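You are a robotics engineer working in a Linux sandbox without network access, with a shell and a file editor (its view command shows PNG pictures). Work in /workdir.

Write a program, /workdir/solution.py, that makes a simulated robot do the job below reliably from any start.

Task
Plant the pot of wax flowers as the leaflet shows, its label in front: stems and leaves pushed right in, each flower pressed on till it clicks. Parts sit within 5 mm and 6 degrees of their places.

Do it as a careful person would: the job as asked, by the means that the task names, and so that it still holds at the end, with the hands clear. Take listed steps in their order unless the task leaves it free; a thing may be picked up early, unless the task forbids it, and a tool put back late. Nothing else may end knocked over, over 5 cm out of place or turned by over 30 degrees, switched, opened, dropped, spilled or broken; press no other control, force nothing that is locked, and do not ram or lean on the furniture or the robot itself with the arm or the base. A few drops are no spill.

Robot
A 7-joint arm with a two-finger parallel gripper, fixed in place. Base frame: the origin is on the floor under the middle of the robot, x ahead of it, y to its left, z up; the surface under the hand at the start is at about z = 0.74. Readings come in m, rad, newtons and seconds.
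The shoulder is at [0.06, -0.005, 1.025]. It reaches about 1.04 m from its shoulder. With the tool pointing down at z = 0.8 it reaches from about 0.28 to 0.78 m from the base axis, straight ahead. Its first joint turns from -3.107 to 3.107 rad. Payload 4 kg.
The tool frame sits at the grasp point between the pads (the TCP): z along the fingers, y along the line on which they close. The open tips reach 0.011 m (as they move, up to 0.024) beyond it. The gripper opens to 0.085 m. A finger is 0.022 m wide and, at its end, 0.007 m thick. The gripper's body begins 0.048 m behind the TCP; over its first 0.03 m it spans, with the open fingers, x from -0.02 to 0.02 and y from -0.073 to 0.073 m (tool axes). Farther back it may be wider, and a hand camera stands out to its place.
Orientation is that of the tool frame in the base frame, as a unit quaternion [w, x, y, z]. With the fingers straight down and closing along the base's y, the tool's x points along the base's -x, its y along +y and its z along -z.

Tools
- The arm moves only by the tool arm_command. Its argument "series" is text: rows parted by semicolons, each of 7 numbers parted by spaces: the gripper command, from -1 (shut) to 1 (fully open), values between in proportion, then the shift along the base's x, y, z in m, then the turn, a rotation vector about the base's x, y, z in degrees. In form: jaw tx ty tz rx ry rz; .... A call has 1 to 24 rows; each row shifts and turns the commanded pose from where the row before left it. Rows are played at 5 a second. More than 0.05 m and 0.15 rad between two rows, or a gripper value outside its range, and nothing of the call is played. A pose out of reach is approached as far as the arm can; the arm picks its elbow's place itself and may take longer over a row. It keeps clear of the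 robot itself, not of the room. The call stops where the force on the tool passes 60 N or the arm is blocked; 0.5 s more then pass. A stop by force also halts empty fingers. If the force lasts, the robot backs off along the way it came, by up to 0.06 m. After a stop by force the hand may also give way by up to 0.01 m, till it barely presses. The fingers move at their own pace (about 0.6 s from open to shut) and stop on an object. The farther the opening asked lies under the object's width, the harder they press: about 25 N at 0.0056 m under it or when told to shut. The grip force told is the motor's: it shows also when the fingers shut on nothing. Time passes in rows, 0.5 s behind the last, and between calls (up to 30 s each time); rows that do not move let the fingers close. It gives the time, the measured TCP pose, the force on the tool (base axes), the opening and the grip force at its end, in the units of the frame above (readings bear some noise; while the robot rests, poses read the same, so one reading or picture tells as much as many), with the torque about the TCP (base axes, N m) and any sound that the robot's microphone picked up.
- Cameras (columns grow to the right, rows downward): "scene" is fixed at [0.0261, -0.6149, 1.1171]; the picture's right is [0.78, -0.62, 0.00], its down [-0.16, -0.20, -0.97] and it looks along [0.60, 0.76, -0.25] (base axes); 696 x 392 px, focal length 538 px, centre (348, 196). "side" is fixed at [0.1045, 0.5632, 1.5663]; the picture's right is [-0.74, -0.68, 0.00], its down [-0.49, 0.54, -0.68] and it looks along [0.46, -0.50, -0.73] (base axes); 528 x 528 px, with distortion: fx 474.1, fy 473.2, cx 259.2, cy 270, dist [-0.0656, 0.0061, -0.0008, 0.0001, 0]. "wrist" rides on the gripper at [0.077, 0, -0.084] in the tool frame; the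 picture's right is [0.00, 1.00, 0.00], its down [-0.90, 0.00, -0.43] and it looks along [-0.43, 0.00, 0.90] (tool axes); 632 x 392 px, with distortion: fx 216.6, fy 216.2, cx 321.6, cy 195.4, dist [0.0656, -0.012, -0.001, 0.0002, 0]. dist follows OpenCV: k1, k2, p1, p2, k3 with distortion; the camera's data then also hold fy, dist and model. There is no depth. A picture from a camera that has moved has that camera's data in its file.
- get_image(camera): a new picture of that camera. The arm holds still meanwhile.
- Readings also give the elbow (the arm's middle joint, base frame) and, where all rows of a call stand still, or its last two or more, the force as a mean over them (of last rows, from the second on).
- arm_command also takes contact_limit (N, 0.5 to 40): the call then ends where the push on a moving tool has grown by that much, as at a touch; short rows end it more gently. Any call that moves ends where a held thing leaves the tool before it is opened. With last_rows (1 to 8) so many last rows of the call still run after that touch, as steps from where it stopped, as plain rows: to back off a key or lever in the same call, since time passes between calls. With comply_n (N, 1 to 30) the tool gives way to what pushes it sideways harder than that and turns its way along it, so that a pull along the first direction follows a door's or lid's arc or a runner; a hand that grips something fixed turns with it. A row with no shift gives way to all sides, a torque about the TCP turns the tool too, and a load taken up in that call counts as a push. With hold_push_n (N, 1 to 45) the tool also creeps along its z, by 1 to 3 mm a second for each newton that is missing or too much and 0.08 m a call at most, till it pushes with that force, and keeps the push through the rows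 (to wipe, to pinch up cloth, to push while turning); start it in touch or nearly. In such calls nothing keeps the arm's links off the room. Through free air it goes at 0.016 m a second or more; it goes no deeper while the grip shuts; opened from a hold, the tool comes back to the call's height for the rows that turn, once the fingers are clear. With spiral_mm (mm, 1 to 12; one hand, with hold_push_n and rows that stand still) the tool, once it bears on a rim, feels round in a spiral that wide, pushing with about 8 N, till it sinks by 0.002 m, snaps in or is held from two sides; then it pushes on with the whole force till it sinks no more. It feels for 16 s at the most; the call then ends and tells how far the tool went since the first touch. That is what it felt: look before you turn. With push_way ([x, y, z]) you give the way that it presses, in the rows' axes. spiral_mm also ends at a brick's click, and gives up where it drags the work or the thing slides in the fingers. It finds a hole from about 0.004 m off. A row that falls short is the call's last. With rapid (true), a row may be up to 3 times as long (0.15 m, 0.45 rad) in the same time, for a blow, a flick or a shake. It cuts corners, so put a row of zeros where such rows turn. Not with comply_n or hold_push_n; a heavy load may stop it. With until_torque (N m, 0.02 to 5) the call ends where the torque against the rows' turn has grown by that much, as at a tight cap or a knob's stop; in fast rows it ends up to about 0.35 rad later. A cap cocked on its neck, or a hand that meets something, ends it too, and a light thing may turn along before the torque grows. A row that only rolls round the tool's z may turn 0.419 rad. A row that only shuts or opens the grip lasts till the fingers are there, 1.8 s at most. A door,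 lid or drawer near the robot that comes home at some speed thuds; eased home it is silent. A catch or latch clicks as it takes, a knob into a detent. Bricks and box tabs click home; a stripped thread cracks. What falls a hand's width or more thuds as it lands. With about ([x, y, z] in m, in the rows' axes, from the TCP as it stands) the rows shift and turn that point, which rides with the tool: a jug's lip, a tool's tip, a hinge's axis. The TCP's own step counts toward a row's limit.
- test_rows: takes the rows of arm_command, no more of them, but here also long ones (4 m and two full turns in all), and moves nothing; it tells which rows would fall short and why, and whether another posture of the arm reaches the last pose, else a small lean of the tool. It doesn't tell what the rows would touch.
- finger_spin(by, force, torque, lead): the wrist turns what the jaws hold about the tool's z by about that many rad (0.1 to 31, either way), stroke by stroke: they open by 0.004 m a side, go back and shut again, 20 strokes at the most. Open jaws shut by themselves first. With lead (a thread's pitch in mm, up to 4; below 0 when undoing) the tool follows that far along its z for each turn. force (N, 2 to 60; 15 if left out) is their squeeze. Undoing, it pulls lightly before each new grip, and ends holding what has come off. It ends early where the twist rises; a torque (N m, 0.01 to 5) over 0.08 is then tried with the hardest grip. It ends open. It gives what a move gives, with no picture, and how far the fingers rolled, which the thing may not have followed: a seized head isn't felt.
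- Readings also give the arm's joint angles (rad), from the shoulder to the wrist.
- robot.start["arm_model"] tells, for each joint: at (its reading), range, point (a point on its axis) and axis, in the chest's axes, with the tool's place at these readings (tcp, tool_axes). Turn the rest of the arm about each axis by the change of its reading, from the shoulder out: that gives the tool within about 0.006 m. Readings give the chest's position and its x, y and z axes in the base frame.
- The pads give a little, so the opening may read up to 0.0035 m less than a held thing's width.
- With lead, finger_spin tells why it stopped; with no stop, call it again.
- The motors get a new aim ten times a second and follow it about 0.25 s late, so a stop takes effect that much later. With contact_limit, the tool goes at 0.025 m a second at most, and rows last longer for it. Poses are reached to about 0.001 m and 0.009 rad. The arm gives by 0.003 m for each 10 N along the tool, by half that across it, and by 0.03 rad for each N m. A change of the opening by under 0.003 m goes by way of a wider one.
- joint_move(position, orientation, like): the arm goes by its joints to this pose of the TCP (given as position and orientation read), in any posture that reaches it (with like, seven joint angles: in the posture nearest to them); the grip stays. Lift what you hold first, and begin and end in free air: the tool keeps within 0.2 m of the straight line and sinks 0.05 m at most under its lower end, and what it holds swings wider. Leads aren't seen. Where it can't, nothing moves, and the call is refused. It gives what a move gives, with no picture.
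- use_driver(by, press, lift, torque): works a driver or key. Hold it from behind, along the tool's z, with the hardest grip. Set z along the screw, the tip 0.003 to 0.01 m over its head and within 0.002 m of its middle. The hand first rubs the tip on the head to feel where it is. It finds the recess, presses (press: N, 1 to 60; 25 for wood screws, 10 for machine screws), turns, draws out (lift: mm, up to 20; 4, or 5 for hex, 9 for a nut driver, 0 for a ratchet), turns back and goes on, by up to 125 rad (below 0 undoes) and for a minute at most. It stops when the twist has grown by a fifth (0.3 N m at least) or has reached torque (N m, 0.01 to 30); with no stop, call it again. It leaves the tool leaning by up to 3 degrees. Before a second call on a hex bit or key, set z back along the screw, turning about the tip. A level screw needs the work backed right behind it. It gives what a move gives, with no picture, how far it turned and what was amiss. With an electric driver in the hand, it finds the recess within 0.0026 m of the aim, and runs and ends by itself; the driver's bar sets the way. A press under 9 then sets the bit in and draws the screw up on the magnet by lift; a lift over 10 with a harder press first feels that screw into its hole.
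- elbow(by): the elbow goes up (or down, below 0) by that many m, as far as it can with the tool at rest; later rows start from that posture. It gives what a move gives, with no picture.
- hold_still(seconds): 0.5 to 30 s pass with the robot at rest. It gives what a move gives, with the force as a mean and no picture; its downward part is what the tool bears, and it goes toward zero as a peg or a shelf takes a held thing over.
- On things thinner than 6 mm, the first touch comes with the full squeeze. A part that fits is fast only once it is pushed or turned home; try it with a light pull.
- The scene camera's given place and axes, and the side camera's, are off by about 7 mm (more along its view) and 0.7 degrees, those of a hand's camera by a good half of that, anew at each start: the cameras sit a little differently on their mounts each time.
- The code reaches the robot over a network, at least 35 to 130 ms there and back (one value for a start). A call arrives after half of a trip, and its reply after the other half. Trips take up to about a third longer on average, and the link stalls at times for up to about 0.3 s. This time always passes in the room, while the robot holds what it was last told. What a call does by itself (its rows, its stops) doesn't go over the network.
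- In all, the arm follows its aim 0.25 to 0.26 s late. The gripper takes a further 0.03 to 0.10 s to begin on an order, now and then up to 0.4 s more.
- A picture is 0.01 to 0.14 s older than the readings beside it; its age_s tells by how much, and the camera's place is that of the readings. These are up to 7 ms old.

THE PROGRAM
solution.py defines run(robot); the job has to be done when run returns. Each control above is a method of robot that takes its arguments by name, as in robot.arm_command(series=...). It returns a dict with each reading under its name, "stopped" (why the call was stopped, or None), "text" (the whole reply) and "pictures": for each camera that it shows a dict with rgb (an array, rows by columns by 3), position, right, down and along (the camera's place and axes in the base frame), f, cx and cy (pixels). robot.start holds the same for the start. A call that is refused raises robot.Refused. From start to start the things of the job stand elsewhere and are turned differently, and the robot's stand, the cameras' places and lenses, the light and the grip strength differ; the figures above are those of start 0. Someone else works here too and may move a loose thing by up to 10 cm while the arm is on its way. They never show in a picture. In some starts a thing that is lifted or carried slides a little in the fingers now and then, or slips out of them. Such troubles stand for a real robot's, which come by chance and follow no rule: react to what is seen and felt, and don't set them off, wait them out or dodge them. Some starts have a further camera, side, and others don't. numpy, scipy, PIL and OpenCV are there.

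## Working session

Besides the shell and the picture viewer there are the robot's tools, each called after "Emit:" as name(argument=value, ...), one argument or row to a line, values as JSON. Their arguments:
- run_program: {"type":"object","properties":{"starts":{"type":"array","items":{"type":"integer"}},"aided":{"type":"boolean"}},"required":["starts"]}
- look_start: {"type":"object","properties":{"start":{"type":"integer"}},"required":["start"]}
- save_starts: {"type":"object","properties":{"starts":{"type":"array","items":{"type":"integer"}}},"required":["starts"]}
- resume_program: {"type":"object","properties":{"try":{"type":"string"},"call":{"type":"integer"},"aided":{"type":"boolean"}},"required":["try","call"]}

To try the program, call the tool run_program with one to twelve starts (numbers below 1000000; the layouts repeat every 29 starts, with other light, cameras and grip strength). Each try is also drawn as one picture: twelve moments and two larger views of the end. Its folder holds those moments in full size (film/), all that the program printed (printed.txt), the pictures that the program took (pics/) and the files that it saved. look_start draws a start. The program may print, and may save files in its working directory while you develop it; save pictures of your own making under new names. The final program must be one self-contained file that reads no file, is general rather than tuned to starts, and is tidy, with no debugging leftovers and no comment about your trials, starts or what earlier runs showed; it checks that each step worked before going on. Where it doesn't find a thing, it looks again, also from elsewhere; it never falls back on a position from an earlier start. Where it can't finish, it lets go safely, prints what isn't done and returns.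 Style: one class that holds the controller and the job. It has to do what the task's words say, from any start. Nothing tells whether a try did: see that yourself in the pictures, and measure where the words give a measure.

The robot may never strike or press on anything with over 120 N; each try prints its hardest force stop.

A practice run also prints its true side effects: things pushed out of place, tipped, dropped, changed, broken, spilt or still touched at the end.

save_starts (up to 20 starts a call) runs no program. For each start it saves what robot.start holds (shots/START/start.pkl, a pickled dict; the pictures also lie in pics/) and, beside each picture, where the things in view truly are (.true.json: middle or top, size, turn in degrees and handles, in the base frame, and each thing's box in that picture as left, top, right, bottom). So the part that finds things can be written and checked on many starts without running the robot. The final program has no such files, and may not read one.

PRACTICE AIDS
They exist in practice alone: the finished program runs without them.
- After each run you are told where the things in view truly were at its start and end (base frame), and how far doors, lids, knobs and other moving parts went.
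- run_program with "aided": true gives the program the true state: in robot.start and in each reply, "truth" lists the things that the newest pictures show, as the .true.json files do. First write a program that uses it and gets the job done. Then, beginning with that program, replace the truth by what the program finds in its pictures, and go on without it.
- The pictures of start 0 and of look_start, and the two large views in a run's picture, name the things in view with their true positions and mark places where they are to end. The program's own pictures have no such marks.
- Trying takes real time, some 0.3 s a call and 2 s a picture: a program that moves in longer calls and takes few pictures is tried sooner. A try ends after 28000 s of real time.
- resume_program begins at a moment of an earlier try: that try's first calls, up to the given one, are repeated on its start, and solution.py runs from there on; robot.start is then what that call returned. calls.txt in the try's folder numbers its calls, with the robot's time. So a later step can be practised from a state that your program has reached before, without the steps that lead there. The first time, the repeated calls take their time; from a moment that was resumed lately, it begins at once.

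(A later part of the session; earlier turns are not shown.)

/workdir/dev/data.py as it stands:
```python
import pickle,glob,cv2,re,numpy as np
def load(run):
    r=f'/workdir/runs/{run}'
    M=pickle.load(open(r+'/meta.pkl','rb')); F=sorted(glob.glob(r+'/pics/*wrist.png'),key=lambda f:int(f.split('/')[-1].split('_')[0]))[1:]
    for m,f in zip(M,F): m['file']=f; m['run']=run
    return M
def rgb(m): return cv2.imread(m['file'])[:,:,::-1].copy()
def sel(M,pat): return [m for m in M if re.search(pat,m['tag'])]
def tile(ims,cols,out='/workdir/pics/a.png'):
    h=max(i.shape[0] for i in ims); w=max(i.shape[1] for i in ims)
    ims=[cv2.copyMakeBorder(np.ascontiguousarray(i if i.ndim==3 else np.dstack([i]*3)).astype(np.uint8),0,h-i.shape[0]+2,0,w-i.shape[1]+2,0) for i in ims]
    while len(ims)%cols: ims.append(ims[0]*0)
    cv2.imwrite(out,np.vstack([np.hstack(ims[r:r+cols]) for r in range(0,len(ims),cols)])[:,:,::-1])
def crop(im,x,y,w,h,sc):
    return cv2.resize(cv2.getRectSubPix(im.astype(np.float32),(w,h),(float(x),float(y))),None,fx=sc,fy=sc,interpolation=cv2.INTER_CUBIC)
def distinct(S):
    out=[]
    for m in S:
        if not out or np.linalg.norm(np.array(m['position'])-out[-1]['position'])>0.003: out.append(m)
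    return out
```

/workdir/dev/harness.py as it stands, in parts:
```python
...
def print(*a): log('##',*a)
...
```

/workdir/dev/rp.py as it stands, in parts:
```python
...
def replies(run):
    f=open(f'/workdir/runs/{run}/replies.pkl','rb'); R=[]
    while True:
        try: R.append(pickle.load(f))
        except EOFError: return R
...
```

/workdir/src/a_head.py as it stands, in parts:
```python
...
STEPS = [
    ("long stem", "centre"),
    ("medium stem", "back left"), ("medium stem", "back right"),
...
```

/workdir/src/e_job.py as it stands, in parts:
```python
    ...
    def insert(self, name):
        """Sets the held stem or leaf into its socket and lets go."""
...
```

```bash
cd /workdir; sed -n 400,800p src/d_see.py; cat dev/harness.py dev/resume.py dev/resume2.py
```

```text
        elif not head and abs(part.axis[2]) * length < 0.012 and middle[2] < self.table + 0.011:
            part.axis = unit(unit(part.axis * [1, 1, 0]) + UP * (part.kind != "leaf") * (COLLAR - ROD) / length)
            part.foot, part.steady = np.r_[middle[:2], self.table + 0.005] - part.axis * length / 2, True

    def head_middle(self, part, views):
        """The middle of the space near a head that shows its colours in all views."""
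        steps = np.mgrid[-11:12, -11:12, -11:12].reshape(3, -1).T
        points = part.foot + part.axis * LENGTH[part.kind] / 2 + 0.003 * steps
        weights = (points[:, 2] > self.table) + 1e-6
        for view in views:
            pixels = self.project(view, points)
            shown = sample(np.maximum(self.shade(view, part.kind), self.shade(view, "sprig")), pixels)
            weights *= np.where(sample(view.free, pixels) > 0.5, shown, 0.4) + 0.01
        return np.average(points, axis=0, weights=weights ** 2)

    def turn_head(self, part, views):
        """Finds which way a head points, by trying it all round about its middle."""
        def gain(head):
            return self.contrast(views, self.body_of(head), 0.25)

        middle = self.head_middle(part, views)
        axes = [UP, -UP] + [way for tilt in np.arange(25, 160, 26) * DEG
                            for way in circle(UP * np.cos(tilt), UP, np.sin(tilt), int(12 * np.sin(tilt)) + 1)]
        heads = [loose_part(part.kind, middle - axis * 0.6 * LENGTH[part.kind], axis) for axis in axes] + [part]
        for count, reaches in ((len(heads), (8, 4)), (8, REACHES), (3, REACHES)):
            heads = sorted(heads, key=gain, reverse=True)[:count]
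            for head in heads:
                self.refine(head, views, reaches=reaches)
        best = max(heads, key=gain)
        part.foot, part.axis = best.foot, best.axis

    def find_head(self, views, kind):
        """The head of this kind, taken to stand upright, if the views show it."""
        low, high = self.masked(views, pot=True), self.masked(views)
        for walled, view in zip(low, high):
            soil = np.zeros_like(view.free)
            self.blot(view, soil, circle(self.pot, UP, RIM_INNER - 0.004, 24), 1)
            view.free &= walled.free | soil
        shades = [np.maximum(self.shade(view, kind), (kind not in TINTS) * self.shade(view, "sprig")) for view in views]
        raised, peaks = self.footprint(self.holder) | self.footprint(self.pot_hull()), []
        for height in np.arange(0.018, 0.22, 0.012):
            seen, where = (low, self.field) if height < 0.02 else (high, raised)
            plan = self.consensus(seen, shades, height, 2)
            score = (ring_mean(plan, 0, 0.018) - ring_mean(plan, 0.028, 0.04)) * where
            peaks.append((score.max() - 0.5 * height, self.on_grid(summit(score), height)))
        score, middle = max(peaks, key=lambda peak: peak[0])
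        part = loose_part(kind, middle - UP * 0.018, UP, steady=middle[2] < self.table + 0.02)
        self.refine(part, self.clear_of(views, part))
        part.steady = False
        self.debug(kind, score)
        return part if score > 0.2 else None

    def find_standing(self, views, kind):
        """A further stem of this kind that stands in the holder, found by its collar; or None."""
        collars = self.plan_of(views, "sprig", HOLDER_FLOOR + GRIP_AT[kind], 2) * self.footprint(self.holder)
        collars = cv2.filter2D(collars, -1, disc(0.005) / disc(0.005).sum())
        for other in self.loose:
            collars[self.footprint(circle(other.foot, UP, 0.02, 12)) > 0] = 0
        part = loose_part(kind, self.on_grid(summit(collars), HOLDER_FLOOR), UP, steady=True)
        views = self.clear_of(views, part)
        support = self.refine(part, views)
        gains = {other: self.contrast(views, self.body_of(loose_part(other, part.foot, part.axis)), 0.3)
                 for other in LENGTH if family(other) == "stem"}
        self.debug("standing", kind, collars.max(), support, gains)
        return part if collars.max() > 0.6 and support > 0.5 and max(gains, key=gains.get) == kind else None

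    @staticmethod
    def longest_line(points):
        """The two ends of the longest unbroken straight run among points, or None."""
        best, ends, random = 9, None, np.random.default_rng(0)
        for first in points[random.integers(len(points), size=300)] if len(points) else ():
            rays = points - first
            reach = np.linalg.norm(rays, axis=1)
            rays, reach = rays[reach < 0.16], reach[reach < 0.16]
            if not (reach > 0.035).any():
                continue
            way = unit(random.choice(rays[reach > 0.035]))
            along = rays @ way
            along = np.sort(along[reach ** 2 - along ** 2 < 0.0035 ** 2])
            run = max(np.split(along, np.flatnonzero(np.diff(along) > 0.014) + 1), key=np.ptp)
            score = len(np.unique(run // 0.004)) + 0.01 * len(run)
            if score > best:
                best, ends = score, first + np.outer(run[[0, -1]], way)
        return ends

    def name_rod(self, views, ends, kinds, known=None):
        """The stem or leaf of these kinds that fits the views best along a line, or None."""
        tries = []
        for kind, (low, top), from_top in product(sorted(set(kinds)), (ends, ends[::-1]), (True, False)):
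            axis = unit(top - low)
            part = loose_part(kind, top - axis * LENGTH[kind] if from_top else low, axis)
            clear = self.clear_of(views, known or part)
            self.refine(part, clear, 0.006)
            if min(part.foot[2], (part.foot + part.axis * LENGTH[kind])[2]) > self.table - 0.01:
                self.come_to_rest(part)
                support = self.refine(part, clear)
                tries.append((self.contrast(clear, self.body_of(part), 0.4), support, part))
        gain, support, part = max(tries, key=lambda one: one[0], default=(0, 0, None))
        self.debug("rod", ends, [(t[2].kind, round(float(t[0])), round(t[1], 2)) for t in tries])
        return part if gain > 20 and support > 0.5 else None

    def find_rods(self, views, kinds):
        """Adds those of these stems and leaves to the loose parts that the views show, the low ones first."""
        for heights in (np.array([0.005]), np.arange(0.005, 0.21, 0.004)):
            if not kinds:
                return
            low, high = self.masked(views, pot=True), self.masked(views)
            points = np.vstack([self.on_grid(np.argwhere(
                self.field * self.plan_of(low if height < 0.05 else high, "sprig", height, 2) > 0.6), height)
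                for height in heights])
            for _ in range(8):
                ends = self.longest_line(points) if kinds else None
                if ends is None:
                    break
                part, spent = self.name_rod(views, ends, kinds), np.c_[np.linspace(*ends, 50), np.zeros(50)]
                if part is not None:
                    self.loose.append(part)
                    kinds.remove(part.kind)
                    spent = np.vstack([spent, self.spheres(part.kind, part.foot, part.axis)])
                points = points[(cdist(points, spent[:, :3]) - spent[:, 3]).min(1) > 0.006]

    def find_parts(self, views):
        """Lists the loose parts anew; tells whether all were found that are still needed."""
        views = [self.without(view, self.backdrop) for view in views]
        needed = [step[0] for step in STEPS if step not in self.planted]
        self.loose, rods = [], [kind for kind in needed if family(kind) != "head"]
        for kind in needed:
            part = self.find_standing(views, kind) if family(kind) == "stem" else None
            if part is not None:
                self.loose.append(part)
                rods.remove(kind)
        self.find_rods(views, rods)
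        for kind in sorted(needed, key=lambda kind: kind not in TINTS):
            part = self.find_head(views, kind) if family(kind) == "head" else None
            if part is not None:
                self.loose.append(part)
        return len(self.loose) == len(needed)

    # ------------------------------------------------------------ looking around

    def views_of(self, target, distance, ways, count):
        """So many views of a target, from the first free ones of these ways: heading from outward and pitch."""
        views = []
        for heading, pitch in np.radians([*ways, *SPARE_VIEWS]):
            if len(views) < count and self.viewpoint(target, distance, self.outward(target) + heading, pitch):
                views.append(self.look())
        return views

    def overlook(self, bearing, reach, pitch, distance=0.42):
        """A view from high up of the table at this bearing and distance from the robot, if it can be had."""
        target = np.r_[self.shoulder[:2], self.table] + reach * level(bearing)
        return [self.look()] if self.viewpoint(target, distance, bearing + np.pi, pitch * DEG) else []

    def seek_pot(self):
        """Looks from side to side for the pot; gives its rough place."""
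        first, views = self.outward(self.tcp if self.pot is None else self.pot), []
        for swing in (0, 30, -30, 60, -60, 90, -90):
            views += self.overlook(first + swing * DEG, 0.57, 106, 0.48)
            if views:
                self.orient(views, first + swing * DEG)
                place = self.spot_pot(views)
                if place is not None:
                    return place
        raise Setback("the pot was not seen")

    def place_pot(self, place):
        """Takes the pot to be about here. If it was moved, then this is now where it belongs."""
        if self.pot is None or np.linalg.norm(place - self.pot) > 0.02:
            self.home = place
        self.pot = place

    def measure_pot(self, others=()):
        """Measures the pot from all round, and which way its label faces; gives the views."""
        height = 0.08 if len(self.planted) > 4 else 0.0
        views = self.views_of(self.pot, 0.18 + height, ((250, 55), (180, 60), (110, 55), (40, 60)), count=4)
        self.pot_lost = len(views) < 2 or not self.fit_pot(views)
        if self.pot_lost:
            raise Setback("the pot could not be measured")
        self.mount_doubt = 0.2
        if not self.planted:
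            views += self.views_of(self.pot, 0.28, ((30, 33), (330, 33)), count=1)
            score = self.label_score([*views, *others], self.pot, self.pot_yaw)
            self.debug("label", score)
            self.pot_yaw += np.pi * (score < -0.03)
        return views

    def survey(self):
        """Finds everything on the table anew, each time from slightly other places."""
        self.grip(0.006)
        middle = self.outward(self.seek_pot() if self.pot_lost else self.pot)
        side, views = np.sign(self.outward(self.tcp) - middle + 1e-9), []
        self.surveys += 1
        aside = (0.0, 0.0, 1.0, -1.0)[self.surveys % 4]
        for reach, pitch, bearings in SURVEY:
            for bearing in bearings:
                views += self.overlook(middle + (side * bearing + 5 * aside) * DEG, reach + 0.02 * abs(aside), pitch)
        self.orient(views, middle)
        place = self.spot_pot(views)
        if place is None:
            self.pot_lost = True
            raise Setback("the pot was not seen")
        rim = self.pot_body(place, 0.0, rings=False)
        self.align(self.masked(views), rim, [*SHIFTS[:2] * 0.005, *MOUNT_ERRORS * self.mount_doubt])
        self.place_pot(rim.place)
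        self.map_furniture(views)
        complete = self.find_parts(views)
        views += self.measure_pot(views)
        if not complete:
            views += self.views_of(self.pot - UP * 0.05, 0.3, ((320, 40), (260, 40), (180, 50), (100, 40)), count=4)
            complete = self.find_parts(views)
        if not complete:
            for nook in self.nooks:
                views += self.views_of(nook, 0.28, ((0, 60), (335, 50), (25, 50)), count=3)
            self.find_parts(views)
        self.stale = False

    def lose(self, part, reason):
        """Forgets a loose part that is not as it was taken to be."""
        self.loose, self.stale = [other for other in self.loose if other is not part], True
        raise Setback(f"the {part.kind} {reason}")

    def inspect(self, part):
        """Measures from close by how a loose part lies."""
        head = family(part.kind) == "head"
        middle, things = part.foot + part.axis * LENGTH[part.kind] / 2, self.obstacles(part)
        distance, ways = 0.16 if head else 0.2, []
        things = things[np.linalg.norm(things[:, :3] - middle, axis=1) > 0.03]
        for pitch, heading in product((33, 55) if head else (55, 70), (300, 230, 130, 60, 180)):
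            eye = self.camera_pose(middle, distance, self.outward(middle) + heading * DEG, pitch * DEG)
            if self.sight(eye[0] + eye[1] @ CAMERA_AT, middle, things) > 0.012:
                ways.append((heading, pitch))
        self.grip(0.006)
        views = self.views_of(middle, distance, ways + [(250, 80), (110, 80), (180, 80)], count=3)
        clear = self.clear_of(views, part)
        if head:
            self.turn_head(part, clear)
        else:
            self.refine(part, clear, 0.006, WIDE_REACHES)
            found = self.name_rod(views, part.foot + np.outer([0, LENGTH[part.kind]], part.axis), [part.kind], part)
            part.foot, part.axis = (found or part).foot, (found or part).axis
        self.come_to_rest(part)
        support = self.refine(part, clear)
        self.debug("inspected", part, support, len(views))
        if len(views) < 2 or support < 0.35:
            self.lose(part, "was not seen from close by")
        part.views = views

    def track(self, part, strict=True):
        """Corrects a loose part's pose from a new view; if strict, it must still be there."""
        views, seen = self.clear_of([self.look()], part), loose_part(part.kind, part.foot, part.axis, part.steady)
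        support = self.refine(seen, views, reaches=WIDE_REACHES)
        moved = np.linalg.norm(seen.foot - part.foot + (seen.axis - part.axis) * GRIP_AT[part.kind])
        self.debug("tracked", seen, support, moved, strict)
        if strict and (support < 0.3 or moved > (0.006 if part.views else 0.012)):
            self.lose(part, "is not where it was")
        if part.views and (family(part.kind) == "head" or not part.steady):
            self.refine(part, self.clear_of(part.views, part) + views)
        elif support > 0.4:
            part.foot, part.axis = seen.foot, seen.axis

    def track_pot(self, view):
        """Corrects the pot's pose from a view that looks down on its rim; a flat view does not tell its distance."""
        ray, body = unit(self.camera(view)[0] - self.pot), self.pot_body(self.pot, self.pot_yaw)
        if ray[2] < 0.06:
            return
        toward = unit(ray * [1, 1, 0])
        moves = [np.cross(UP, toward) * 0.0015, toward * 0.0015 * (ray[2] > 0.45), TURNS[2] * 0.008]
        support = self.align(self.masked([view]), body, moves, WIDE_REACHES)
        self.debug("pot tracked", body, support)
        if support < 0.3:
            self.pot_lost = True
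            raise Setback("the pot is not where it was")
        self.pot, self.pot_yaw = body.place, np.arctan2(body.axes[1, 0], body.axes[0, 0])

    def held_body(self, slide=0.0, swing=0.0):
        """The held part's body, had it slid toward its foot and swung about the grip by that much."""
        hold = self.held
        axis = turn(ACROSS * swing) @ hold.axis
        foot = hold.foot + hold.axis * hold.at - axis * (hold.at + slide)
        body = self.part_body(hold.kind, self.tcp + self.axes @ foot, self.axes @ axis,
                              self.axes @ np.cross(axis, ACROSS))
        for piece in body.pieces[1:] if family(hold.kind) == "stem" else ():
            piece.shade, piece.sign = "light", -1    # between the fingers the collar is nearly black
        return body

    def petal_drift(self, view):
        """By how many pixels the held head's petals have moved in the picture since it was taken."""
        pictures = []
        for one in (self.held.view, view):
            light = self.shade(one, "light")
            detail = blur(light, 1) - blur(light, 3)
            pictures.append(np.clip(128 + 50 * detail / np.sqrt(blur(detail ** 2, 6) + 1e-4), 0, 255).astype(np.uint8))
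        hold = self.held
        middle = self.tcp + self.axes @ (hold.foot + hold.axis * LENGTH[hold.kind] * 0.75)
        column, row = self.project(view, middle).astype(int)
        match = cv2.matchTemplate(pictures[1][row - 38:row + 39, column - 24:column + 25],
                                  pictures[0][row - 18:row + 19, column - 22:column + 23], cv2.TM_CCOEFF_NORMED).max(1)
        best = np.clip(match.argmax(), 1, len(match) - 2)
        before, peak, after = match[best - 1:best + 2]
        self.debug("drift", best - 20 + (after - before) / (4 * peak - 2 * before - 2 * after), peak)
        return abs(best - 20 + (after - before) / (4 * peak - 2 * before - 2 * after))

    def fit_rod(self, view, sliding, swinging):
        """Corrects the hold of a stem or leaf; a slide or swing shows only with its foot against a clear ground."""
        hold, view = self.held, self.without(view, self.parts() + [0, 0, 0, 0.002])
        bodies = [self.held_body(0.0, share * 16 * DEG) if swinging else self.held_body(share * 0.008)
                  for share in np.linspace(-1, 1, 41)]
        tips = self.project(view, np.array([body.place + body.axes[:, 1] * ROD for body in bodies]))
        end = np.argmax(sample(self.shade(view, "green"), tips) < 0.15)
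        around = tips[end] + [[-8, 2], [0, -3], [8, 2]]
        clear = end and sample(self.shade(view, "green"), around).max() < 0.15 and sample(view.free, tips)[end] == 1
        body = bodies[end - 1] if clear else self.held_body()
        grip = body.axes[:, 2] * hold.at
        moves = [self.axes[:, 1] * 0.001, 0.02 * pivot(grip, body.axes[:, 1])]
        if clear:
            moves += [body.axes[:, 2] * 0.0015 * sliding, self.axes[:, 0] * 0.0005 * sliding * swinging,
                      0.03 * pivot(grip, self.axes[:, 1]) * swinging]
        support = self.align([view], body, moves, REACHES if clear else WIDE_REACHES)
        self.debug("hold", support, clear * 0.001, (end - 21) * 0.8, ((body.place - self.tcp) @ self.axes - hold.foot) * 1000)
        if support > 0.4:
            hold.foot, hold.axis = (body.place - self.tcp) @ self.axes, body.axes[:, 2] @ self.axes

    def track_hold(self, view):
        """Follows a part that shifts in the fingers. A head or leaf that shifts far has to be taken anew."""
        hold = self.held
        if family(hold.kind) == "head":
            slid = self.petal_drift(view) > 2.5
        else:
            self.fit_rod(view, sliding=hold.kind != "leaf", swinging=True)
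            slid = hold.kind == "leaf" and np.linalg.norm(hold.axis - hold.first_axis) > 8 * DEG
        if slid:
            raise Setback(f"the {hold.kind} has slid in the fingers")

    def planted_body(self, step, across=None, proud=0.0, lean=0.0):
        """The body of a planted part that stands proud of its seat and leans outward by that much."""
        foot, axis = self.seat(*step)
        middle = self.socket(step[1])[0] - axis * (SOCKET_DEPTH - proud) / 2
        leaning = turn(level(self.pot_yaw + SOCKETS[step[1]][0] + np.pi / 2) * lean)
        return self.part_body(step[0], middle + leaning @ (foot + axis * proud - middle), leaning @ axis, across,
                              hidden=SOCKET_DEPTH - proud + 0.002)

    def fit_planted(self, views, step, doubt, *guess):
        """Fits a planted part whose height is in that much doubt. Gives its body and the share of its outline seen."""
        body, (mouth, axis) = self.planted_body(step, *guess), self.socket(step[1])
        arm = mouth - axis * SOCKET_DEPTH / 2 - body.place
        moves = [*(0.025 * pivot(arm, way) for way in body.axes.T[:2]), *SHIFTS[:2] * 0.0005,
                 axis * doubt, np.r_[0, 0, 0, body.axes[:, 2] * 0.1 * (step[0] == "leaf")]]
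        return body, self.align(self.masked(views, step, stem_step(step[1])), body, moves, WIDE_REACHES)

    def verify(self, step, views=()):
        """Makes sure that a part is in its seat, from new views if these do not show it; gives the views that do."""
        foot, axis = self.seat(*step)
        top = foot + axis * (LENGTH[step[0]] - 0.015)
        for ways in (None, ((250, 55), (130, 55), (190, 60), (40, 60)), ((300, 45), (60, 45), (180, 75), (220, 70))):
            if ways:
                self.grip(0.006)
                views = self.views_of(top, 0.16, ways, count=2)
            body, support = self.fit_planted(views, step, 0.002) if views else (None, 0.0)
            self.debug("verify", step, body, support)
            if support > 0.4 and abs((body.place - foot) @ axis) < 0.005:
                return views
        self.planted.remove(step)
        self.stale = True
        raise Setback(f"the {step[0]} is not in its place")

    def stem_top(self, views, name):
        """The tip of the peg on a planted stem."""
        step = stem_step(name)
        body, support = self.fit_planted(views, step, 0.0007)
        self.debug("stem top", step, body, support)
        if support < 0.3:
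            raise Setback(f"the {step[0]} is not to be seen in its socket")
        return body.place + body.axes[:, 2] * LENGTH[step[0]]

    def measure_blade(self, name):
        """The normal of a planted leaf's blade, and how far the leaf stands proud of its seat."""
        step = ("leaf", name)
        foot, axis = self.seat(*step)
        inward = (np.arctan2(-axis[1], -axis[0]) - self.outward(foot)) / DEG
        self.grip(0.006)
        views = self.views_of(foot + axis * BLADE_AT, 0.16, [(inward + swing, pitch) for swing, pitch in (
            (0, 65), (50, 35), (-50, 35), (25, 60), (-25, 60))], count=3)
        clear = self.masked(views, step)
        guesses = product(circle(np.zeros(3), axis, 1.0, 24)[:12], np.arange(0, 0.025, 0.006), np.radians([1, 3, 6]))
        guesses = sorted(guesses, key=lambda guess: -self.contrast(clear, self.planted_body(step, *guess), 0.25))
        fits = [self.fit_planted(views, step, 0.003, *guess) for guess in guesses[:6]]
        body, support = max(fits, key=lambda fit: fit[1])
        self.debug("blade", step, body, support, len(views))
        if support < 0.55:
            self.planted.remove(step)
            self.stale = True
            raise Setback("the leaf is not in its socket")
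        return unit(np.cross(axis, np.cross(body.axes[:, 1], axis))), (body.place - foot) @ axis


import pickle,builtins,time,traceback,inspect
_log=open('log.txt','w')
def log(*a): builtins.print(*a,file=_log,flush=True)
def print(*a): log('##',*a)
np.set_printoptions(precision=4,suppress=True,linewidth=200)
NAMES={'red rose head':'red head','pink peony head':'pink head','orange succulent head':'orange head','blue blossom head':'blue head','white daisy head':'white head','leaf pick':'leaf'}
def mm(v): return '['+' '.join('%.1f'%(x*1000) for x in v)+']'
class Rec:
    def __init__(s,robot):
        s.r=robot; s.start=robot.start; s.Refused=robot.Refused; s.f=open('replies.pkl','wb'); s.n=0; s.pics=0; s.put('start',{},robot.start)
    def put(s,name,k,o):
        if isinstance(o,dict) and o.get('pictures'): o=dict(o,pictures={c:{a:b for a,b in p.items() if a!='rgb'} for c,p in o['pictures'].items()})
        pickle.dump((name,k,o),s.f); s.f.flush()
    def __getattr__(s,name):
        def call(**k):
            s.n+=1; s.pics+=name=='get_image'
            try: o=getattr(s.r,name)(**k)
            except s.Refused as e: s.put(name,k,str(e)); log('  refused',name,str(e)[:80]); raise
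            s.put(name,k,o); return o
        return call
class Logged(Florist):
    T=[]; known={}
    def look(s):
        v=super().look(); v.n=s.robot.pics; s.T=[dict(t,kind=NAMES.get(t['name'],t['name'])) for t in s.state.get('truth') or []]
        s.seen=getattr(s,'seen',[])[-40:]+[s.T]
        return v
    def near(s,kind,c,back=1):
        for T in [sum(s.seen[-back:],[])]:
            L=[t for t in T if t['kind']==kind]
            if L: return min(L,key=lambda t:np.linalg.norm(t['centre']-c))
    def err(s,kind,foot,axis,back=1,F=np.eye(3)):
        c=foot+axis*LENGTH[kind]/2; t=s.near(kind,c,back)
        if t is None: return '(no truth)'
        d=c-t['centre']; tl=np.degrees(np.arccos(np.clip(axis[2],-1,1)))
        return '%s%s tilt %.0f/%.0f'%('!!' if np.linalg.norm(d)>0.005 or abs(tl-t['tilt'])>8 else '',mm(d@F),tl,t['tilt'])+(' yaw %.0f'%(wrap(np.arctan2(axis[1],axis[0])+np.pi/2-t['yaw']*DEG)/DEG) if t['tilt']>45 else '')
    def poterr(s,p,y):
        L=[t for t in s.T if 'clay' in t['name']]
        return '(no truth)' if not L else '%s %.1f'%(mm(p-np.r_[L[0]['centre'][:2],0.8133]),wrap(y-L[0]['yaw']*DEG)/DEG)
    def at(s): return 't%.0f c%d p%d'%(s.state['time_s'],s.robot.n,s.robot.pics)
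    def take(s,r):
        super().take(r); st=s.state['stopped']
        if st and 'as was asked' not in st: log('  !! stop',s.at(),st[:90])
        H=[l for l in s.state['text'].split('\n') if 'heard' in l]
        if H: log('  ',s.at(),H)
    def swing(s,g):
        super().swing(g)
        if np.abs(s.joints-g).max()>0.2 and abs(g[1])>0.1: log('  !! posture off',g,s.joints)
    def find_parts(s,V):
        r=super().find_parts(V); log(' found',len(s.loose),r,s.at(),len(V),'views')
        for p in s.loose:
            e=s.err(p.kind,p.foot,p.axis,len(V))
            if '!!' in e or len(s.planted): log('   ',p.kind,p.steady,p.foot.round(3),e)
        return r
    def debug(s,tag,*a):
        if tag=='pot fit': log('  pot fit',s.poterr(a[0],a[1]*DEG),a[2],mm(a[3]),s.at())
        elif tag=='pot tracked': log('    pot %s %.2f'%(s.poterr(a[0].place,np.arctan2(a[0].axes[1,0],a[0].axes[0,0])),a[1]),s.at())
        elif tag=='inspected': log('  inspected',a[0].kind,a[0].steady,s.err(a[0].kind,a[0].foot,a[0].axis),'%.2f'%a[1],a[2],s.at())
        elif tag=='tracked': log('    tracked',s.err(a[0].kind,a[0].foot,a[0].axis,1,s.axes),'%.2f moved %.1f'%(a[1],a[2]*1000),s.at())
        elif tag=='hold': log('    hold %.2f slide %.0f swing %.0f'%(a[0],a[1]*1000,a[2]),a[3].round(1))
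        elif tag=='drift': log('    drift %.1f %.2f'%a)
        elif tag in('verify','stem top','blade'):
            st,b,su=a[:3]
            if b is not None:
                f,ax=s.seat(*st); F=s.axes if tag=='stem top' else frame(ax,level(s.pot_yaw+SOCKETS[st[1]][0]+np.pi/2))
                log('   ',tag,st[0],'%.2f'%su,'top off',mm((b.place-f+(b.axes[:,2]-ax)*LENGTH[st[0]])@F),'err',s.err(st[0],b.place,b.axes[:,2],1,F),s.at())
        elif tag=='blade error':
            f,ax=s.seat('leaf',a[0]); t=s.near('leaf',f+ax*.06)
            log('  blade error %.1f proud %.1f'%(a[1],a[2]*1000),t and ('true yaw %.0f'%(wrap(2*(t['yaw']*DEG-s.pot_yaw))/2/DEG),mm((t['centre']-f-ax*.059)@frame(ax,ACROSS))))
        elif tag in('inside','label','pot score'): log('   ',tag,np.round(a,2))
        elif tag in('leaflet','holder'): log('   ',tag,'%.2f'%a[0])
        elif tag=='setback': log('  ',s.at())
    def inhand(s):
        h=s.held; t=s.near(h.kind,s.tcp); dr=''
        if t is not None:
            c=(t['centre']-s.tcp)@s.axes; tl=t['tilt']-np.degrees(np.arccos(np.clip((s.axes@h.first_axis)[2],-1,1)))
            if not hasattr(h,'c0'): h.c0=c
            if np.linalg.norm(c-h.c0)>0.002 or abs(tl)>4: dr='TRUE DRIFT %s %.0f'%(mm(c-h.c0),tl)
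        log('    inhand',s.err(h.kind,s.tcp+s.axes@h.foot,s.axes@h.axis,1,s.axes),'w',s.state['width'],dr)
    def track_hold(s,v):
        try: super().track_hold(v)
        finally: s.inhand()
    def rise(s,*a):
        if s.held is not None and not hasattr(s.held,'c0') and hasattr(s.held,'view'):
            t=s.near(s.held.kind,s.tcp)
            if t is not None: s.held.c0=(t['centre']-s.tcp)@s.axes
        super().rise(*a)
    def pick(s,part,w):
        log(part.kind,s.at(),'lean %.0f'%(np.arctan2(-w.hold.axis[0],-w.hold.axis[2])/DEG),'at %.3f skew %.0f room %.1f cost %.1f'%(w.hold.at,w.skew/DEG,w.room*1000,w.cost)); super().pick(part,w)
    def set_down(s,r): log('  set down',r.foot.round(3),r.axis.round(2),s.at()); super().set_down(r)
    def move_pot(s,a,sh): log('move pot %.0f'%(a/DEG),mm(sh),s.at()); super().move_pot(a,sh)
    def hover(s,name):
        w=super().hover(name); log('  fit',name,'room %.1f cost %.1f'%(w.room*1000,w.cost)); return w
    def press(s,p,R,a,F,*q,**k):
        e0=s.tcp-p+(s.axes-R)@s.held.foot; r=super().press(p,R,a,F,*q,**k); e=s.tcp-p+(s.axes-R)@s.held.foot; f=frame(a,R[:,1]); log('  press',F,mm(e0@f),mm(e@f),s.state['ft_force'],bool(s.state['stopped'])); return r

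def run(robot):
    s=Logged(Rec(robot))
    try: s.work(); log('END',s.at())
    except Exception: log(traceback.format_exc()); builtins.print('CRASH')

def restored(robot,run,n):
    import sys; sys.path.insert(0,'/workdir/dev')
    S=pickle.load(open(f'/workdir/dev/state_{run}_{n}.pkl','rb'))
    now=robot.start; r=Rec(robot); r.start=S['start']; s=Logged(r); s.__dict__.update(S['d']); s.state=now
    return s

def run(robot):
    key=min(CASES,key=lambda t:abs(t-robot.start['time_s'])); s=restored(robot,*CASES[key][:2]); s.stale=True
    try:
        for st in STEPS:
            if st not in s.planted:
                log(s.persist(s.carry_out,*st))
                if st[0]==CASES[key][2]: break
        log('END',s.at())
    except Exception: log(traceback.format_exc()); builtins.print('CRASH')
```

```bash
cd /workdir; ls runs | tail -30; cat /tmp/t13.py; cat dev/rp.py dev/mkstate.py dev/at.py; ls runs/046_start1028
```

```text
041_start2020
041_start2021
041_start2022
042_start2020
043_start2018
044_start2020
045_start1025
045_start1026
045_start1027
045_start1028
045_start1029
045_start1030
045_start1031
045_start1032
045_start1033
045_start1034
045_start1035
045_start1036
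046_start1025
046_start1026
046_start1028
046_start1033
046_start1036
046_start1037
046_start1038
046_start1039
046_start1040
046_start1041
046_start1042
046_start1043
import sys; sys.path.insert(0,'/workdir/dev')
from rp import *
R=replies(sys.argv[1])
for i in range(int(sys.argv[2]),int(sys.argv[3])):
    n,k,o=R[i]
    if isinstance(o,dict) and "position" in o: print(i,n,o['position'],o['width'],o['gripper_force'],o['ft_force'],str(o['stopped'])[:50],k.get('series','')[:50],k.get('contact_limit'))
import sys,pickle,glob,cv2,os,time,numpy as np
sys.path.insert(0,'/workdir/dev')
from data import tile,crop
def replies(run):
    f=open(f'/workdir/runs/{run}/replies.pkl','rb'); R=[]
    while True:
        try: R.append(pickle.load(f))
        except EOFError: return R
def picfiles(run): return sorted(glob.glob(f'/workdir/runs/{run}/pics/*wrist.png'),key=lambda f:int(f.split('/')[-1].split('_')[0]))
class Stop(BaseException): pass
class Replay:
    class Refused(Exception): pass
    def __init__(s,run,upto=None): s.R=replies(run); s.F=picfiles(run); s.start=s.R[0][2]; s.n=0; s.pics=0; s.upto=upto
    def __getattr__(s,name):
        def call(**k):
            s.n+=1
            if s.n>=len(s.R) or s.upto and s.n>s.upto: raise Stop()
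            nm,kk,o=s.R[s.n]
            assert nm==name,(s.n,nm,name)
            if isinstance(o,str): raise s.Refused(o)
            if name=='get_image':
                s.pics+=1; o=dict(o,pictures={'wrist':dict(o['pictures']['wrist'],rgb=cv2.imread(s.F[s.pics])[:,:,::-1].copy())})
            return o
        return call
def module(run=None):
    src=open(f'/workdir/runs/{run}/solution.py' if run else '/workdir/solution.py').read().replace("open('log.txt','w')","open('/tmp/replay_log.txt','w')")
    g={'__name__':'sol'}; exec(compile(src,'sol','exec'),g); return g
KEEP=('nooks','walls','state','opening','mount','mount_doubt','white','corner','table','pot','home','pot_yaw','backdrop','holder','field','bare','loose','planted','pushed','held','pot_lost','stale','surveys')
def snapshots(run):
    """State of the controller just before each picture, by replay of the run's own program."""
    f=f'/tmp/snap_{run}.pkl'
    if os.path.exists(f): return pickle.load(open(f,'rb'))
    import copy,inspect
    g=module(run); S={}
    class Snap(g.get('Clumsy',g['Logged'])):
        def look(s):
            v=super().look(); d={k:getattr(s,k,[]) for k in KEEP}
            d['state']={k:x for k,x in s.state.items() if k!='pictures'}
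            d['loose']=[g['SimpleNamespace'](**{**vars(p),'views':[],'seen':[w.n for w in p.views]}) for p in s.loose]; d['planted']=list(s.planted); d['pushed']=set(s.pushed)
            d['held']=s.held and g['SimpleNamespace'](**{**vars(s.held),'view':None,'seen':getattr(getattr(s.held,'view',None),'n',None)})
            d['by']=[fr.function for fr in inspect.stack(0)[1:6]]; d['call']=s.robot.n; d['T']=s.T; d['picture']={k:x for k,x in s.state['pictures']['wrist'].items() if k!='rgb'}
            S[v.n]=d; return v
    s=Snap(Replay(run))
    try: s.work()
    except Stop: pass
    except Exception as e: print('ended',run,repr(e)[:80])
    pickle.dump(S,open(f,'wb')); return S
if __name__=='__main__':
    for r in sys.argv[1:]: t=time.time(); print(r,len(snapshots(r)),round(time.time()-t))
exec(open('dev/at.py').read())
run,n=sys.argv[1],int(sys.argv[2]); s=At(run); h=s.S[n]['held']
v=s.goto(h.seen) if h is not None and h.seen else None
s.goto(n)
if v: s.held.view=v
pickle.dump({'start':replies(run)[0][2],'d':{k:getattr(s,k) for k in KEEP}},open(f'dev/state_{run}_{n}.pkl','wb')); print(s.S[n]['call'])
import sys; sys.path.insert(0,'/workdir/dev')
from rp import *
exec(compile(''.join(open(f'/workdir/src/{f}.py').read() for f in ('a_head','b_arm','c_plan','d_see','e_job')),'all','exec'))
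np.set_printoptions(precision=4,suppress=True,linewidth=200)
def mm(v): return '['+' '.join('%.1f'%(x*1000) for x in v)+']'
class At(Florist):
    def __init__(s,run):
        s.run=run; s.S=snapshots(run); s.F=picfiles(run); s.D={}
        class R:
            start=replies(run)[0][2]; Refused=Replay.Refused
            def get_image(r,camera): return dict(s.S[s.n]['state'],pictures={'wrist':dict(s.S[s.n]['picture'],rgb=cv2.imread(s.F[s.n])[:,:,::-1].copy())})
        super().__init__(R())
    def goto(s,n):
        import copy
        s.n=n; s.__dict__.update({k:copy.deepcopy(s.S[n].get(k,[])) for k in KEEP}); s.fixwalls(); s.T=s.S[n]['T']; v=s.look(); v.n=n; return v
    def fixwalls(s):
        if not s.walls and len(s.backdrop):
            b=s.backdrop[:1008,:3].reshape(36,28,3); n=unit((b[0,-1]-b[0,0])*[1,1,0]); f=b[:,0].mean(0)-0.014*n
            s.walls=[(-w,-w@f-far) for w,far in ((n,WALL_BEHIND),(np.cross(UP,n),WALL_LEFT))]
    def debug(s,*a): s.D[a[0]]=a[1:]
    def near(s,kind,c): return min((t for t in s.T if t['kind']==kind),key=lambda t:np.linalg.norm(t['centre']-c),default=None)
    def by(s,name): return [n for n,d in s.S.items() if name in d['by']]
    def draw(s,v,bodies,half=(60,50),sc=4,at=None,gain=1.):
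        c=s.project(v,at if at is not None else bodies[0].place+bodies[0].axes@np.vstack([p.points for p in bodies[0].pieces]).mean(0)).round()+.5
        im=np.ascontiguousarray(crop(v.rgb*gain,*c,2*half[0],2*half[1],sc).clip(0,255).astype(np.uint8))
        for b in bodies:
            for pc,_,px,_,_ in s.outline(v,b):
                for q in (px-c+half)*sc-.5: cv2.circle(im,q.round().astype(int).tolist(),1,(255,0,255) if pc.shade=='green' else (0,255,255),-1)
        return im
calls.txt
film
film.png
log.txt
pics
printed.txt
replies.pkl
solution.py
```

```bash
cd /workdir; cat > /tmp/r1.py <<'E'
import sys; sys.path.insert(0,'/workdir/dev')
from rp import *
np.set_printoptions(precision=1,suppress=True,linewidth=200)
for run in sys.argv[1:]:
    R=replies(run); print('==',run); last=None; p=0; on=False
    for i,(n,k,o) in enumerate(R):
        p+=n=='get_image'
        if not isinstance(o,dict) or n!='get_image': 
            continue
        T=o.get('truth') or []
        pot=[t for t in T if 'clay' in t['name']]; ls=[t for t in T if t['name']=='long stem']; rh=[t for t in T if 'red' in t['name']]
        if pot: P=np.array(pot[0]['centre'])
        if not ls: continue
        d=(np.array(ls[0]['centre'])-P)*1000
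        if np.hypot(*d[:2])>10 or ls[0]['centre'][2]>0.862: continue
        r=(np.array(rh[0]['centre'])-P)*1000 if rh else None
        if r is not None and np.hypot(*r[:2])>20: r=None
        cur=(tuple(d[:2].round(0)),ls[0]['tilt'],None if r is None else tuple(r.round(0)))
        if cur!=last: print(i,'p',p,'t',round(o['time_s']),'stem',d[:2],ls[0]['centre'][2],ls[0]['tilt'],'head',r,rh and r is not None and rh[0]['tilt'])
        last=cur
E
python /tmp/r1.py 046_start1025 046_start1028 046_start1037 046_start1038 046_start1039| cut -c1-130
```

```text
== 046_start1025Traceback (most recent call last):
  File "/tmp/r1.py", line 19, in <module>
    if cur!=last: print(i,'p',p,'t',round(o['time_s']),'stem',d[:2],ls[0]['centre'][2],ls[0]['tilt'],'head',r,rh and r is not None and rh[0]['tilt'])
                                          ~^^^^^^^^^^
KeyError: 'time_s'
```

```bash
cd /workdir; sed -i "s/'t',round(o\['time_s'\]),//" /tmp/r1.py; python /tmp/r1.py 046_start1025 046_start1028 046_start1037 046_start1038 046_start1039| cut -c1-130; python - <<'E'
import sys; sys.path.insert(0,'/workdir/dev')
from rp import *
R=replies('046_start1028')
o=[o for n,k,o in R if n=='get_image'][-1]
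for t in o['truth']: print(t)
E
```

```text
== 046_start1025
89 p 34 stem [1. 2.] 0.86 2 head None False
437 p 134 stem [1. 2.] 0.86 2 head [  1.   0. 228.] 0
444 p 135 stem [-1.  2.] 0.86 2 head [ -2.   4. 174.] 2
635 p 179 stem [-1.  2.] 0.86 2 head [ -3.   4. 174.] 2
== 046_start1028
88 p 34 stem [1. 0.] 0.86 2 head None False
309 p 96 stem [2. 1.] 0.86 2 head None False
443 p 133 stem [2. 1.] 0.86 2 head [  1.   0. 289.] 1
445 p 134 stem [2. 1.] 0.86 2 head [  2.   0. 229.] 0
453 p 135 stem [0. 2.] 0.86 1 head [ -1.   4. 174.] 1
484 p 144 stem [-1.  2.] 0.86 2 head [ -2.   4. 174.] 2
514 p 149 stem [-1.  2.] 0.86 2 head [ -3.   4. 174.] 2
648 p 183 stem [-1.  2.] 0.86 2 head [ -3.   3. 174.] 2
672 p 185 stem [-1.  1.] 0.86 2 head [ -4.   3. 174.] 2
725 p 197 stem [-2.  1.] 0.86 2 head [ -4.   3. 174.] 2
== 046_start1037
87 p 34 stem [1. 2.] 0.86 2 head None False
424 p 133 stem [1. 2.] 0.86 2 head [  0.   0. 289.] 0
426 p 134 stem [1. 2.] 0.86 2 head [  0.   0. 229.] 0
433 p 135 stem [0. 2.] 0.86 2 head [  0.   5. 174.] 2
500 p 152 stem [0. 2.] 0.86 2 head [  1.   5. 174.] 2
== 046_start1038
92 p 34 stem [0. 0.] 0.86 0 head None False
460 p 134 stem [0. 0.] 0.86 0 head [ -1.  -1. 289.] 0
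462 p 135 stem [0. 0.] 0.86 0 head [  0.  -2. 229.] 0
468 p 136 stem [0. 0.] 0.86 0 head [  0.   0. 174.] 0
== 046_start1039
108 p 41 stem [-1.  0.] 0.86 1 head None False
379 p 119 stem [-2.  0.] 0.86 1 head None False
478 p 146 stem [-2.  0.] 0.86 1 head [ -1.   0. 230.] 0
484 p 147 stem [1. 0.] 0.86 1 head [  2.  -2. 174.] 1
489 p 148 stem [ 1. -1.] 0.86 1 head [  3.  -2. 174.] 1
{'name': 'clay flower pot', 'centre': [0.636, 0.241, 0.777], 'size': [0.12, 0.117, 0.075], 'yaw': -67.0, 'tilt': 0, 'foot_top_z': [0.74, 0.815]}
{'name': 'short stem', 'centre': [0.624, 0.211, 0.824], 'size': [0.013, 0.013, 0.086], 'yaw': -170.0, 'tilt': 16, 'foot_top_z': [0.781, 0.868]}
{'name': 'short stem', 'centre': [0.606, 0.253, 0.824], 'size': [0.013, 0.013, 0.086], 'yaw': -86.0, 'tilt': 16, 'foot_top_z': [0.781, 0.868]}
{'name': 'medium stem', 'centre': [0.671, 0.228, 0.841], 'size': [0.013, 0.013, 0.121], 'yaw': -112.0, 'tilt': 16, 'foot_top_z': [0.781, 0.901]}
{'name': 'medium stem', 'centre': [0.65, 0.276, 0.841], 'size': [0.013, 0.013, 0.121], 'yaw': -146.0, 'tilt': 16, 'foot_top_z': [0.781, 0.902]}
{'name': 'long stem', 'centre': [0.634, 0.242, 0.86], 'size': [0.013, 0.013, 0.156], 'yaw': -82.0, 'tilt': 2, 'foot_top_z': [0.782, 0.938]}
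{'name': 'leaf pick', 'centre': [0.658, 0.191, 0.838], 'size': [0.032, 0.01, 0.118], 'yaw': -65.0, 'tilt': 26, 'foot_top_z': [0.778, 0.898]}
{'name': 'leaf pick', 'centre': [0.615, 0.292, 0.838], 'size': [0.032, 0.01, 0.118], 'yaw': 111.0, 'tilt': 26, 'foot_top_z': [0.778, 0.898]}
{'name': 'pink peony head', 'centre': [0.593, 0.259, 0.875], 'size': [0.046, 0.045, 0.03], 'yaw': -35.0, 'tilt': 16, 'foot_top_z': [0.852, 0.897]}
{'name': 'blue blossom head', 'centre': [0.619, 0.199, 0.872], 'size': [0.044, 0.045, 0.024], 'yaw': 144.0, 'tilt': 16, 'foot_top_z': [0.853, 0.891]}
{'name': 'orange succulent head', 'centre': [0.657, 0.294, 0.908], 'size': [0.045, 0.044, 0.03], 'yaw': 66.0, 'tilt': 16, 'foot_top_z': [0.887, 0.929]}
{'name': 'white daisy head', 'centre': [0.687, 0.221, 0.903], 'size': [0.047, 0.047, 0.02], 'yaw': 83.0, 'tilt': 16, 'foot_top_z': [0.886, 0.921]}
{'name': 'red rose head', 'centre': [0.632, 0.244, 0.951], 'size': [0.042, 0.041, 0.039], 'yaw': -45.0, 'tilt': 2, 'foot_top_z': [0.931, 0.972]}
{'name': 'flower pot leaflet', 'centre': [0.869, 0.21, 0.873], 'size': [0.42, 0.193, 0.265], 'yaw': -90.0, 'tilt': 0, 'foot_top_z': [0.74, 1.005]}
{'name': 'stem holder', 'centre': [0.521, 0.424, 0.756], 'size': [0.2, 0.105, 0.032], 'yaw': -92.0, 'tilt': 0, 'foot_top_z': [0.74, 0.772]}
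```

```bash
cd /workdir; python /tmp/t13.py 046_start1037 420 440; grep -n "red head" -A22 runs/046_start1037/log.txt | sed -n 1,80p | cut -c1-170; python dev/rp.py 046_start1037 046_start1028 046_start1025
```

```text
421 arm_command [0.51, -0.1717, 0.8501] 0.0407 34.3 [0.1, -0.6, 0.8] None -1.00000 0.00000 0.00000 0.01500 0.00000 0.00000 0 None
423 joint_move [0.5698, 0.2083, 1.0818] 0.0407 33.8 [0.3, 0.1, 0.3] None  None
425 joint_move [0.57, 0.2078, 1.0221] 0.0407 34.2 [0.2, 0.0, -0.5] None  None
427 arm_command [0.5708, 0.2122, 0.9772] 0.0407 34.1 [0.4, 0.6, 0.5] None -1.00000 0.00037 0.00131 -0.01481 0.06184 0.04487  None
428 arm_command [0.5712, 0.2118, 0.9777] 0.0407 33.5 [-0.6, 0.6, -0.5] None -1.00000 0.00032 -0.00048 0.00047 -0.34563 -0.1091 None
429 arm_command [0.5713, 0.2119, 0.9668] 0.0407 33.9 [-1.3, -1.0, 0.8] stopped in row 5: the force on the tool changed by -1.00000 -0.00002 -0.00002 -0.00381 0.05894 -0.042 4
430 arm_command [0.5692, 0.2082, 0.9668] 0.0407 34.1 [1.2, 0.4, 0.5] None -1.00000 -0.00205 -0.00380 0.00000 0.16009 -0.0254 None
431 arm_command [0.5687, 0.208, 0.9669] 0.0538 0.1 [0.4, -0.1, 0.5] None 0.27059 0.00000 0.00000 0.00000 0.00000 0.00000 0. None
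432 arm_command [0.5686, 0.208, 1.0225] 0.0538 0.0 [-0.3, 0.6, 0.1] None 0.27059 0.00000 0.00000 0.01375 0.00000 0.00000 0. None
434 arm_command [0.5687, 0.2079, 1.0221] 0.018 0.1 [0.6, 0.1, 0.6] None -0.57647 0.00000 0.00000 0.00000 0.00000 0.00000 0 None
435 joint_move [0.5685, 0.2072, 1.0827] 0.018 0.0 [0.7, -0.1, -0.4] None  None
436 joint_move [0.6744, 0.4909, 0.8407] 0.018 0.0 [0.1, 1.0, 0.1] None  None
438 arm_command [0.6741, 0.4873, 0.8012] 0.018 0.1 [-0.4, 0.1, 0.1] None -0.57647 -0.00017 -0.00135 -0.01985 0.12984 0.0449 None
185:  inspected red head True [-0.3 -0.2 0.5] tilt 0/0 0.84 3 t577 c402 p125
186-    verify long stem 0.92 top off [-1.9 2.7 0.2] err [0.2 -0.6 0.5] tilt 1/2 t595 c410 p127
187:red head t595 c410 p127 lean 0 at 0.024 skew 0 room 57.0 cost 0.0
188-    tracked [-0.3 0.3 -0.5] tilt 0/0 0.89 moved 0.5 t600 c413 p128
189-    tracked [-0.4 0.7 -0.5] tilt 0/0 0.86 moved 0.6 t602 c415 p129
190-    tracked [-1.2 0.7 -0.5] tilt 0/0 0.93 moved 1.2 t604 c418 p130
191-    drift 0.0 0.99
192-    inhand [-0.3 0.1 -1.1] tilt 0/0 w 0.0407 
193-    pot [-0.1 0.3 0.5] 0.4 0.86 t611 c424 p133
194-    drift -0.1 0.97
195-    inhand [-0.2 0.3 -0.8] tilt 0/0 w 0.0407 
196-  fit centre room 29.1 cost 0.0
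197-    pot [-0.8 0.1 0.5] 0.4 0.81 t612 c426 p134
198-    drift -0.1 0.97
199-    inhand [0.2 -0.1 -1.1] tilt 0/0 w 0.0407 
200-    stem top long stem 0.95 top off [-4.0 -0.7 0.1] err [0.5 0.8 -0.2] tilt 2/2 t612 c426 p134
201-   t616 c429 p134 ['heard: snap']
202-  press 4 [-0.1 0.0 11.0] [0.1 -0.1 0.1] [-1.3, -1.0, 0.8] True
203:    verify red head 0.81 top off [-3.9 1.8 0.3] err [0.8 -1.0 1.1] tilt 1/2 t619 c433 p135
204-leaf t619 c433 p135 lean 75 at 0.041 skew 0 room 13.6 cost 1.2
205-    tracked [-1.1 0.4 -0.3] tilt 90/90 yaw 180 0.96 moved 2.7 t630 c437 p136
206-    tracked [-1.4 0.5 -0.4] tilt 90/90 yaw 179 0.96 moved 0.3 t632 c439 p137
207-    tracked [-2.0 0.2 -0.5] tilt 90/90 yaw 179 0.94 moved 0.7 t634 c442 p138
208-    hold 0.88 slide 0 swing -17 [ 0.  -0.5  0. ]
209-  set down [0.469 0.45  0.745] [-0.67 -0.74  0.  ] t637 c445 p139
210-  press 2 [0.3 -0.3 19.1] [-1.2 0.8 0.3] [-0.2, 0.2, 1.1] True
211-  inspected leaf True [0.4 -0.1 0.0] tilt 90/90 yaw -180 0.82 3 t666 c459 p142
212-leaf t666 c459 p142 lean 40 at 0.058 skew 0 room 23.2 cost 0.4
213-    tracked [-0.7 -0.1 -0.8] tilt 90/90 yaw -180 0.94 moved 1.4 t675 c464 p143
214-    tracked [-1.0 -0.4 -1.2] tilt 90/90 yaw -179 0.96 moved 0.5 t677 c466 p144
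215-    tracked [-0.9 -0.3 -1.1] tilt 90/90 yaw -180 0.96 moved 0.1 t679 c469 p145
216-    hold 0.92 slide 1 swing 0 [ 0.1 -0.5  0.1]
217-    hold 0.92 slide 1 swing 1 [ 0.5  0.5 -0.4]
218-    inhand [-1.0 -0.1 -1.9] tilt 90/90 yaw 180 w 0.006 
219-    pot [-1.0 0.6 0.5] 0.5 0.79 t693 c478 p148
220-    hold 0.00 slide 0 swing -1 [-0.  0.  0.]
221-    inhand [-0.8 0.2 -0.6] tilt 25/26 w 0.006 
222-  fit left room 13.7 cost 1.7
223-    pot [-1.3 0.5 0.5] 0.5 0.72 t698 c482 p149
224-    hold 0.82 slide 0 swing 0 [0. 0. 0.]
225-    inhand [-1.5 0.1 -1.7] tilt 25/26 w 0.006 
--
279:    verify red head 0.70 top off [-4.1 2.6 0.1] err [-0.0 -0.5 -0.1] tilt 2/2 t998 c683 p201
280-## The pot is planted.
281-END t1000 c684 p201
046_start1037 201 53
046_start1028 207 49
046_start1025 185 40
```

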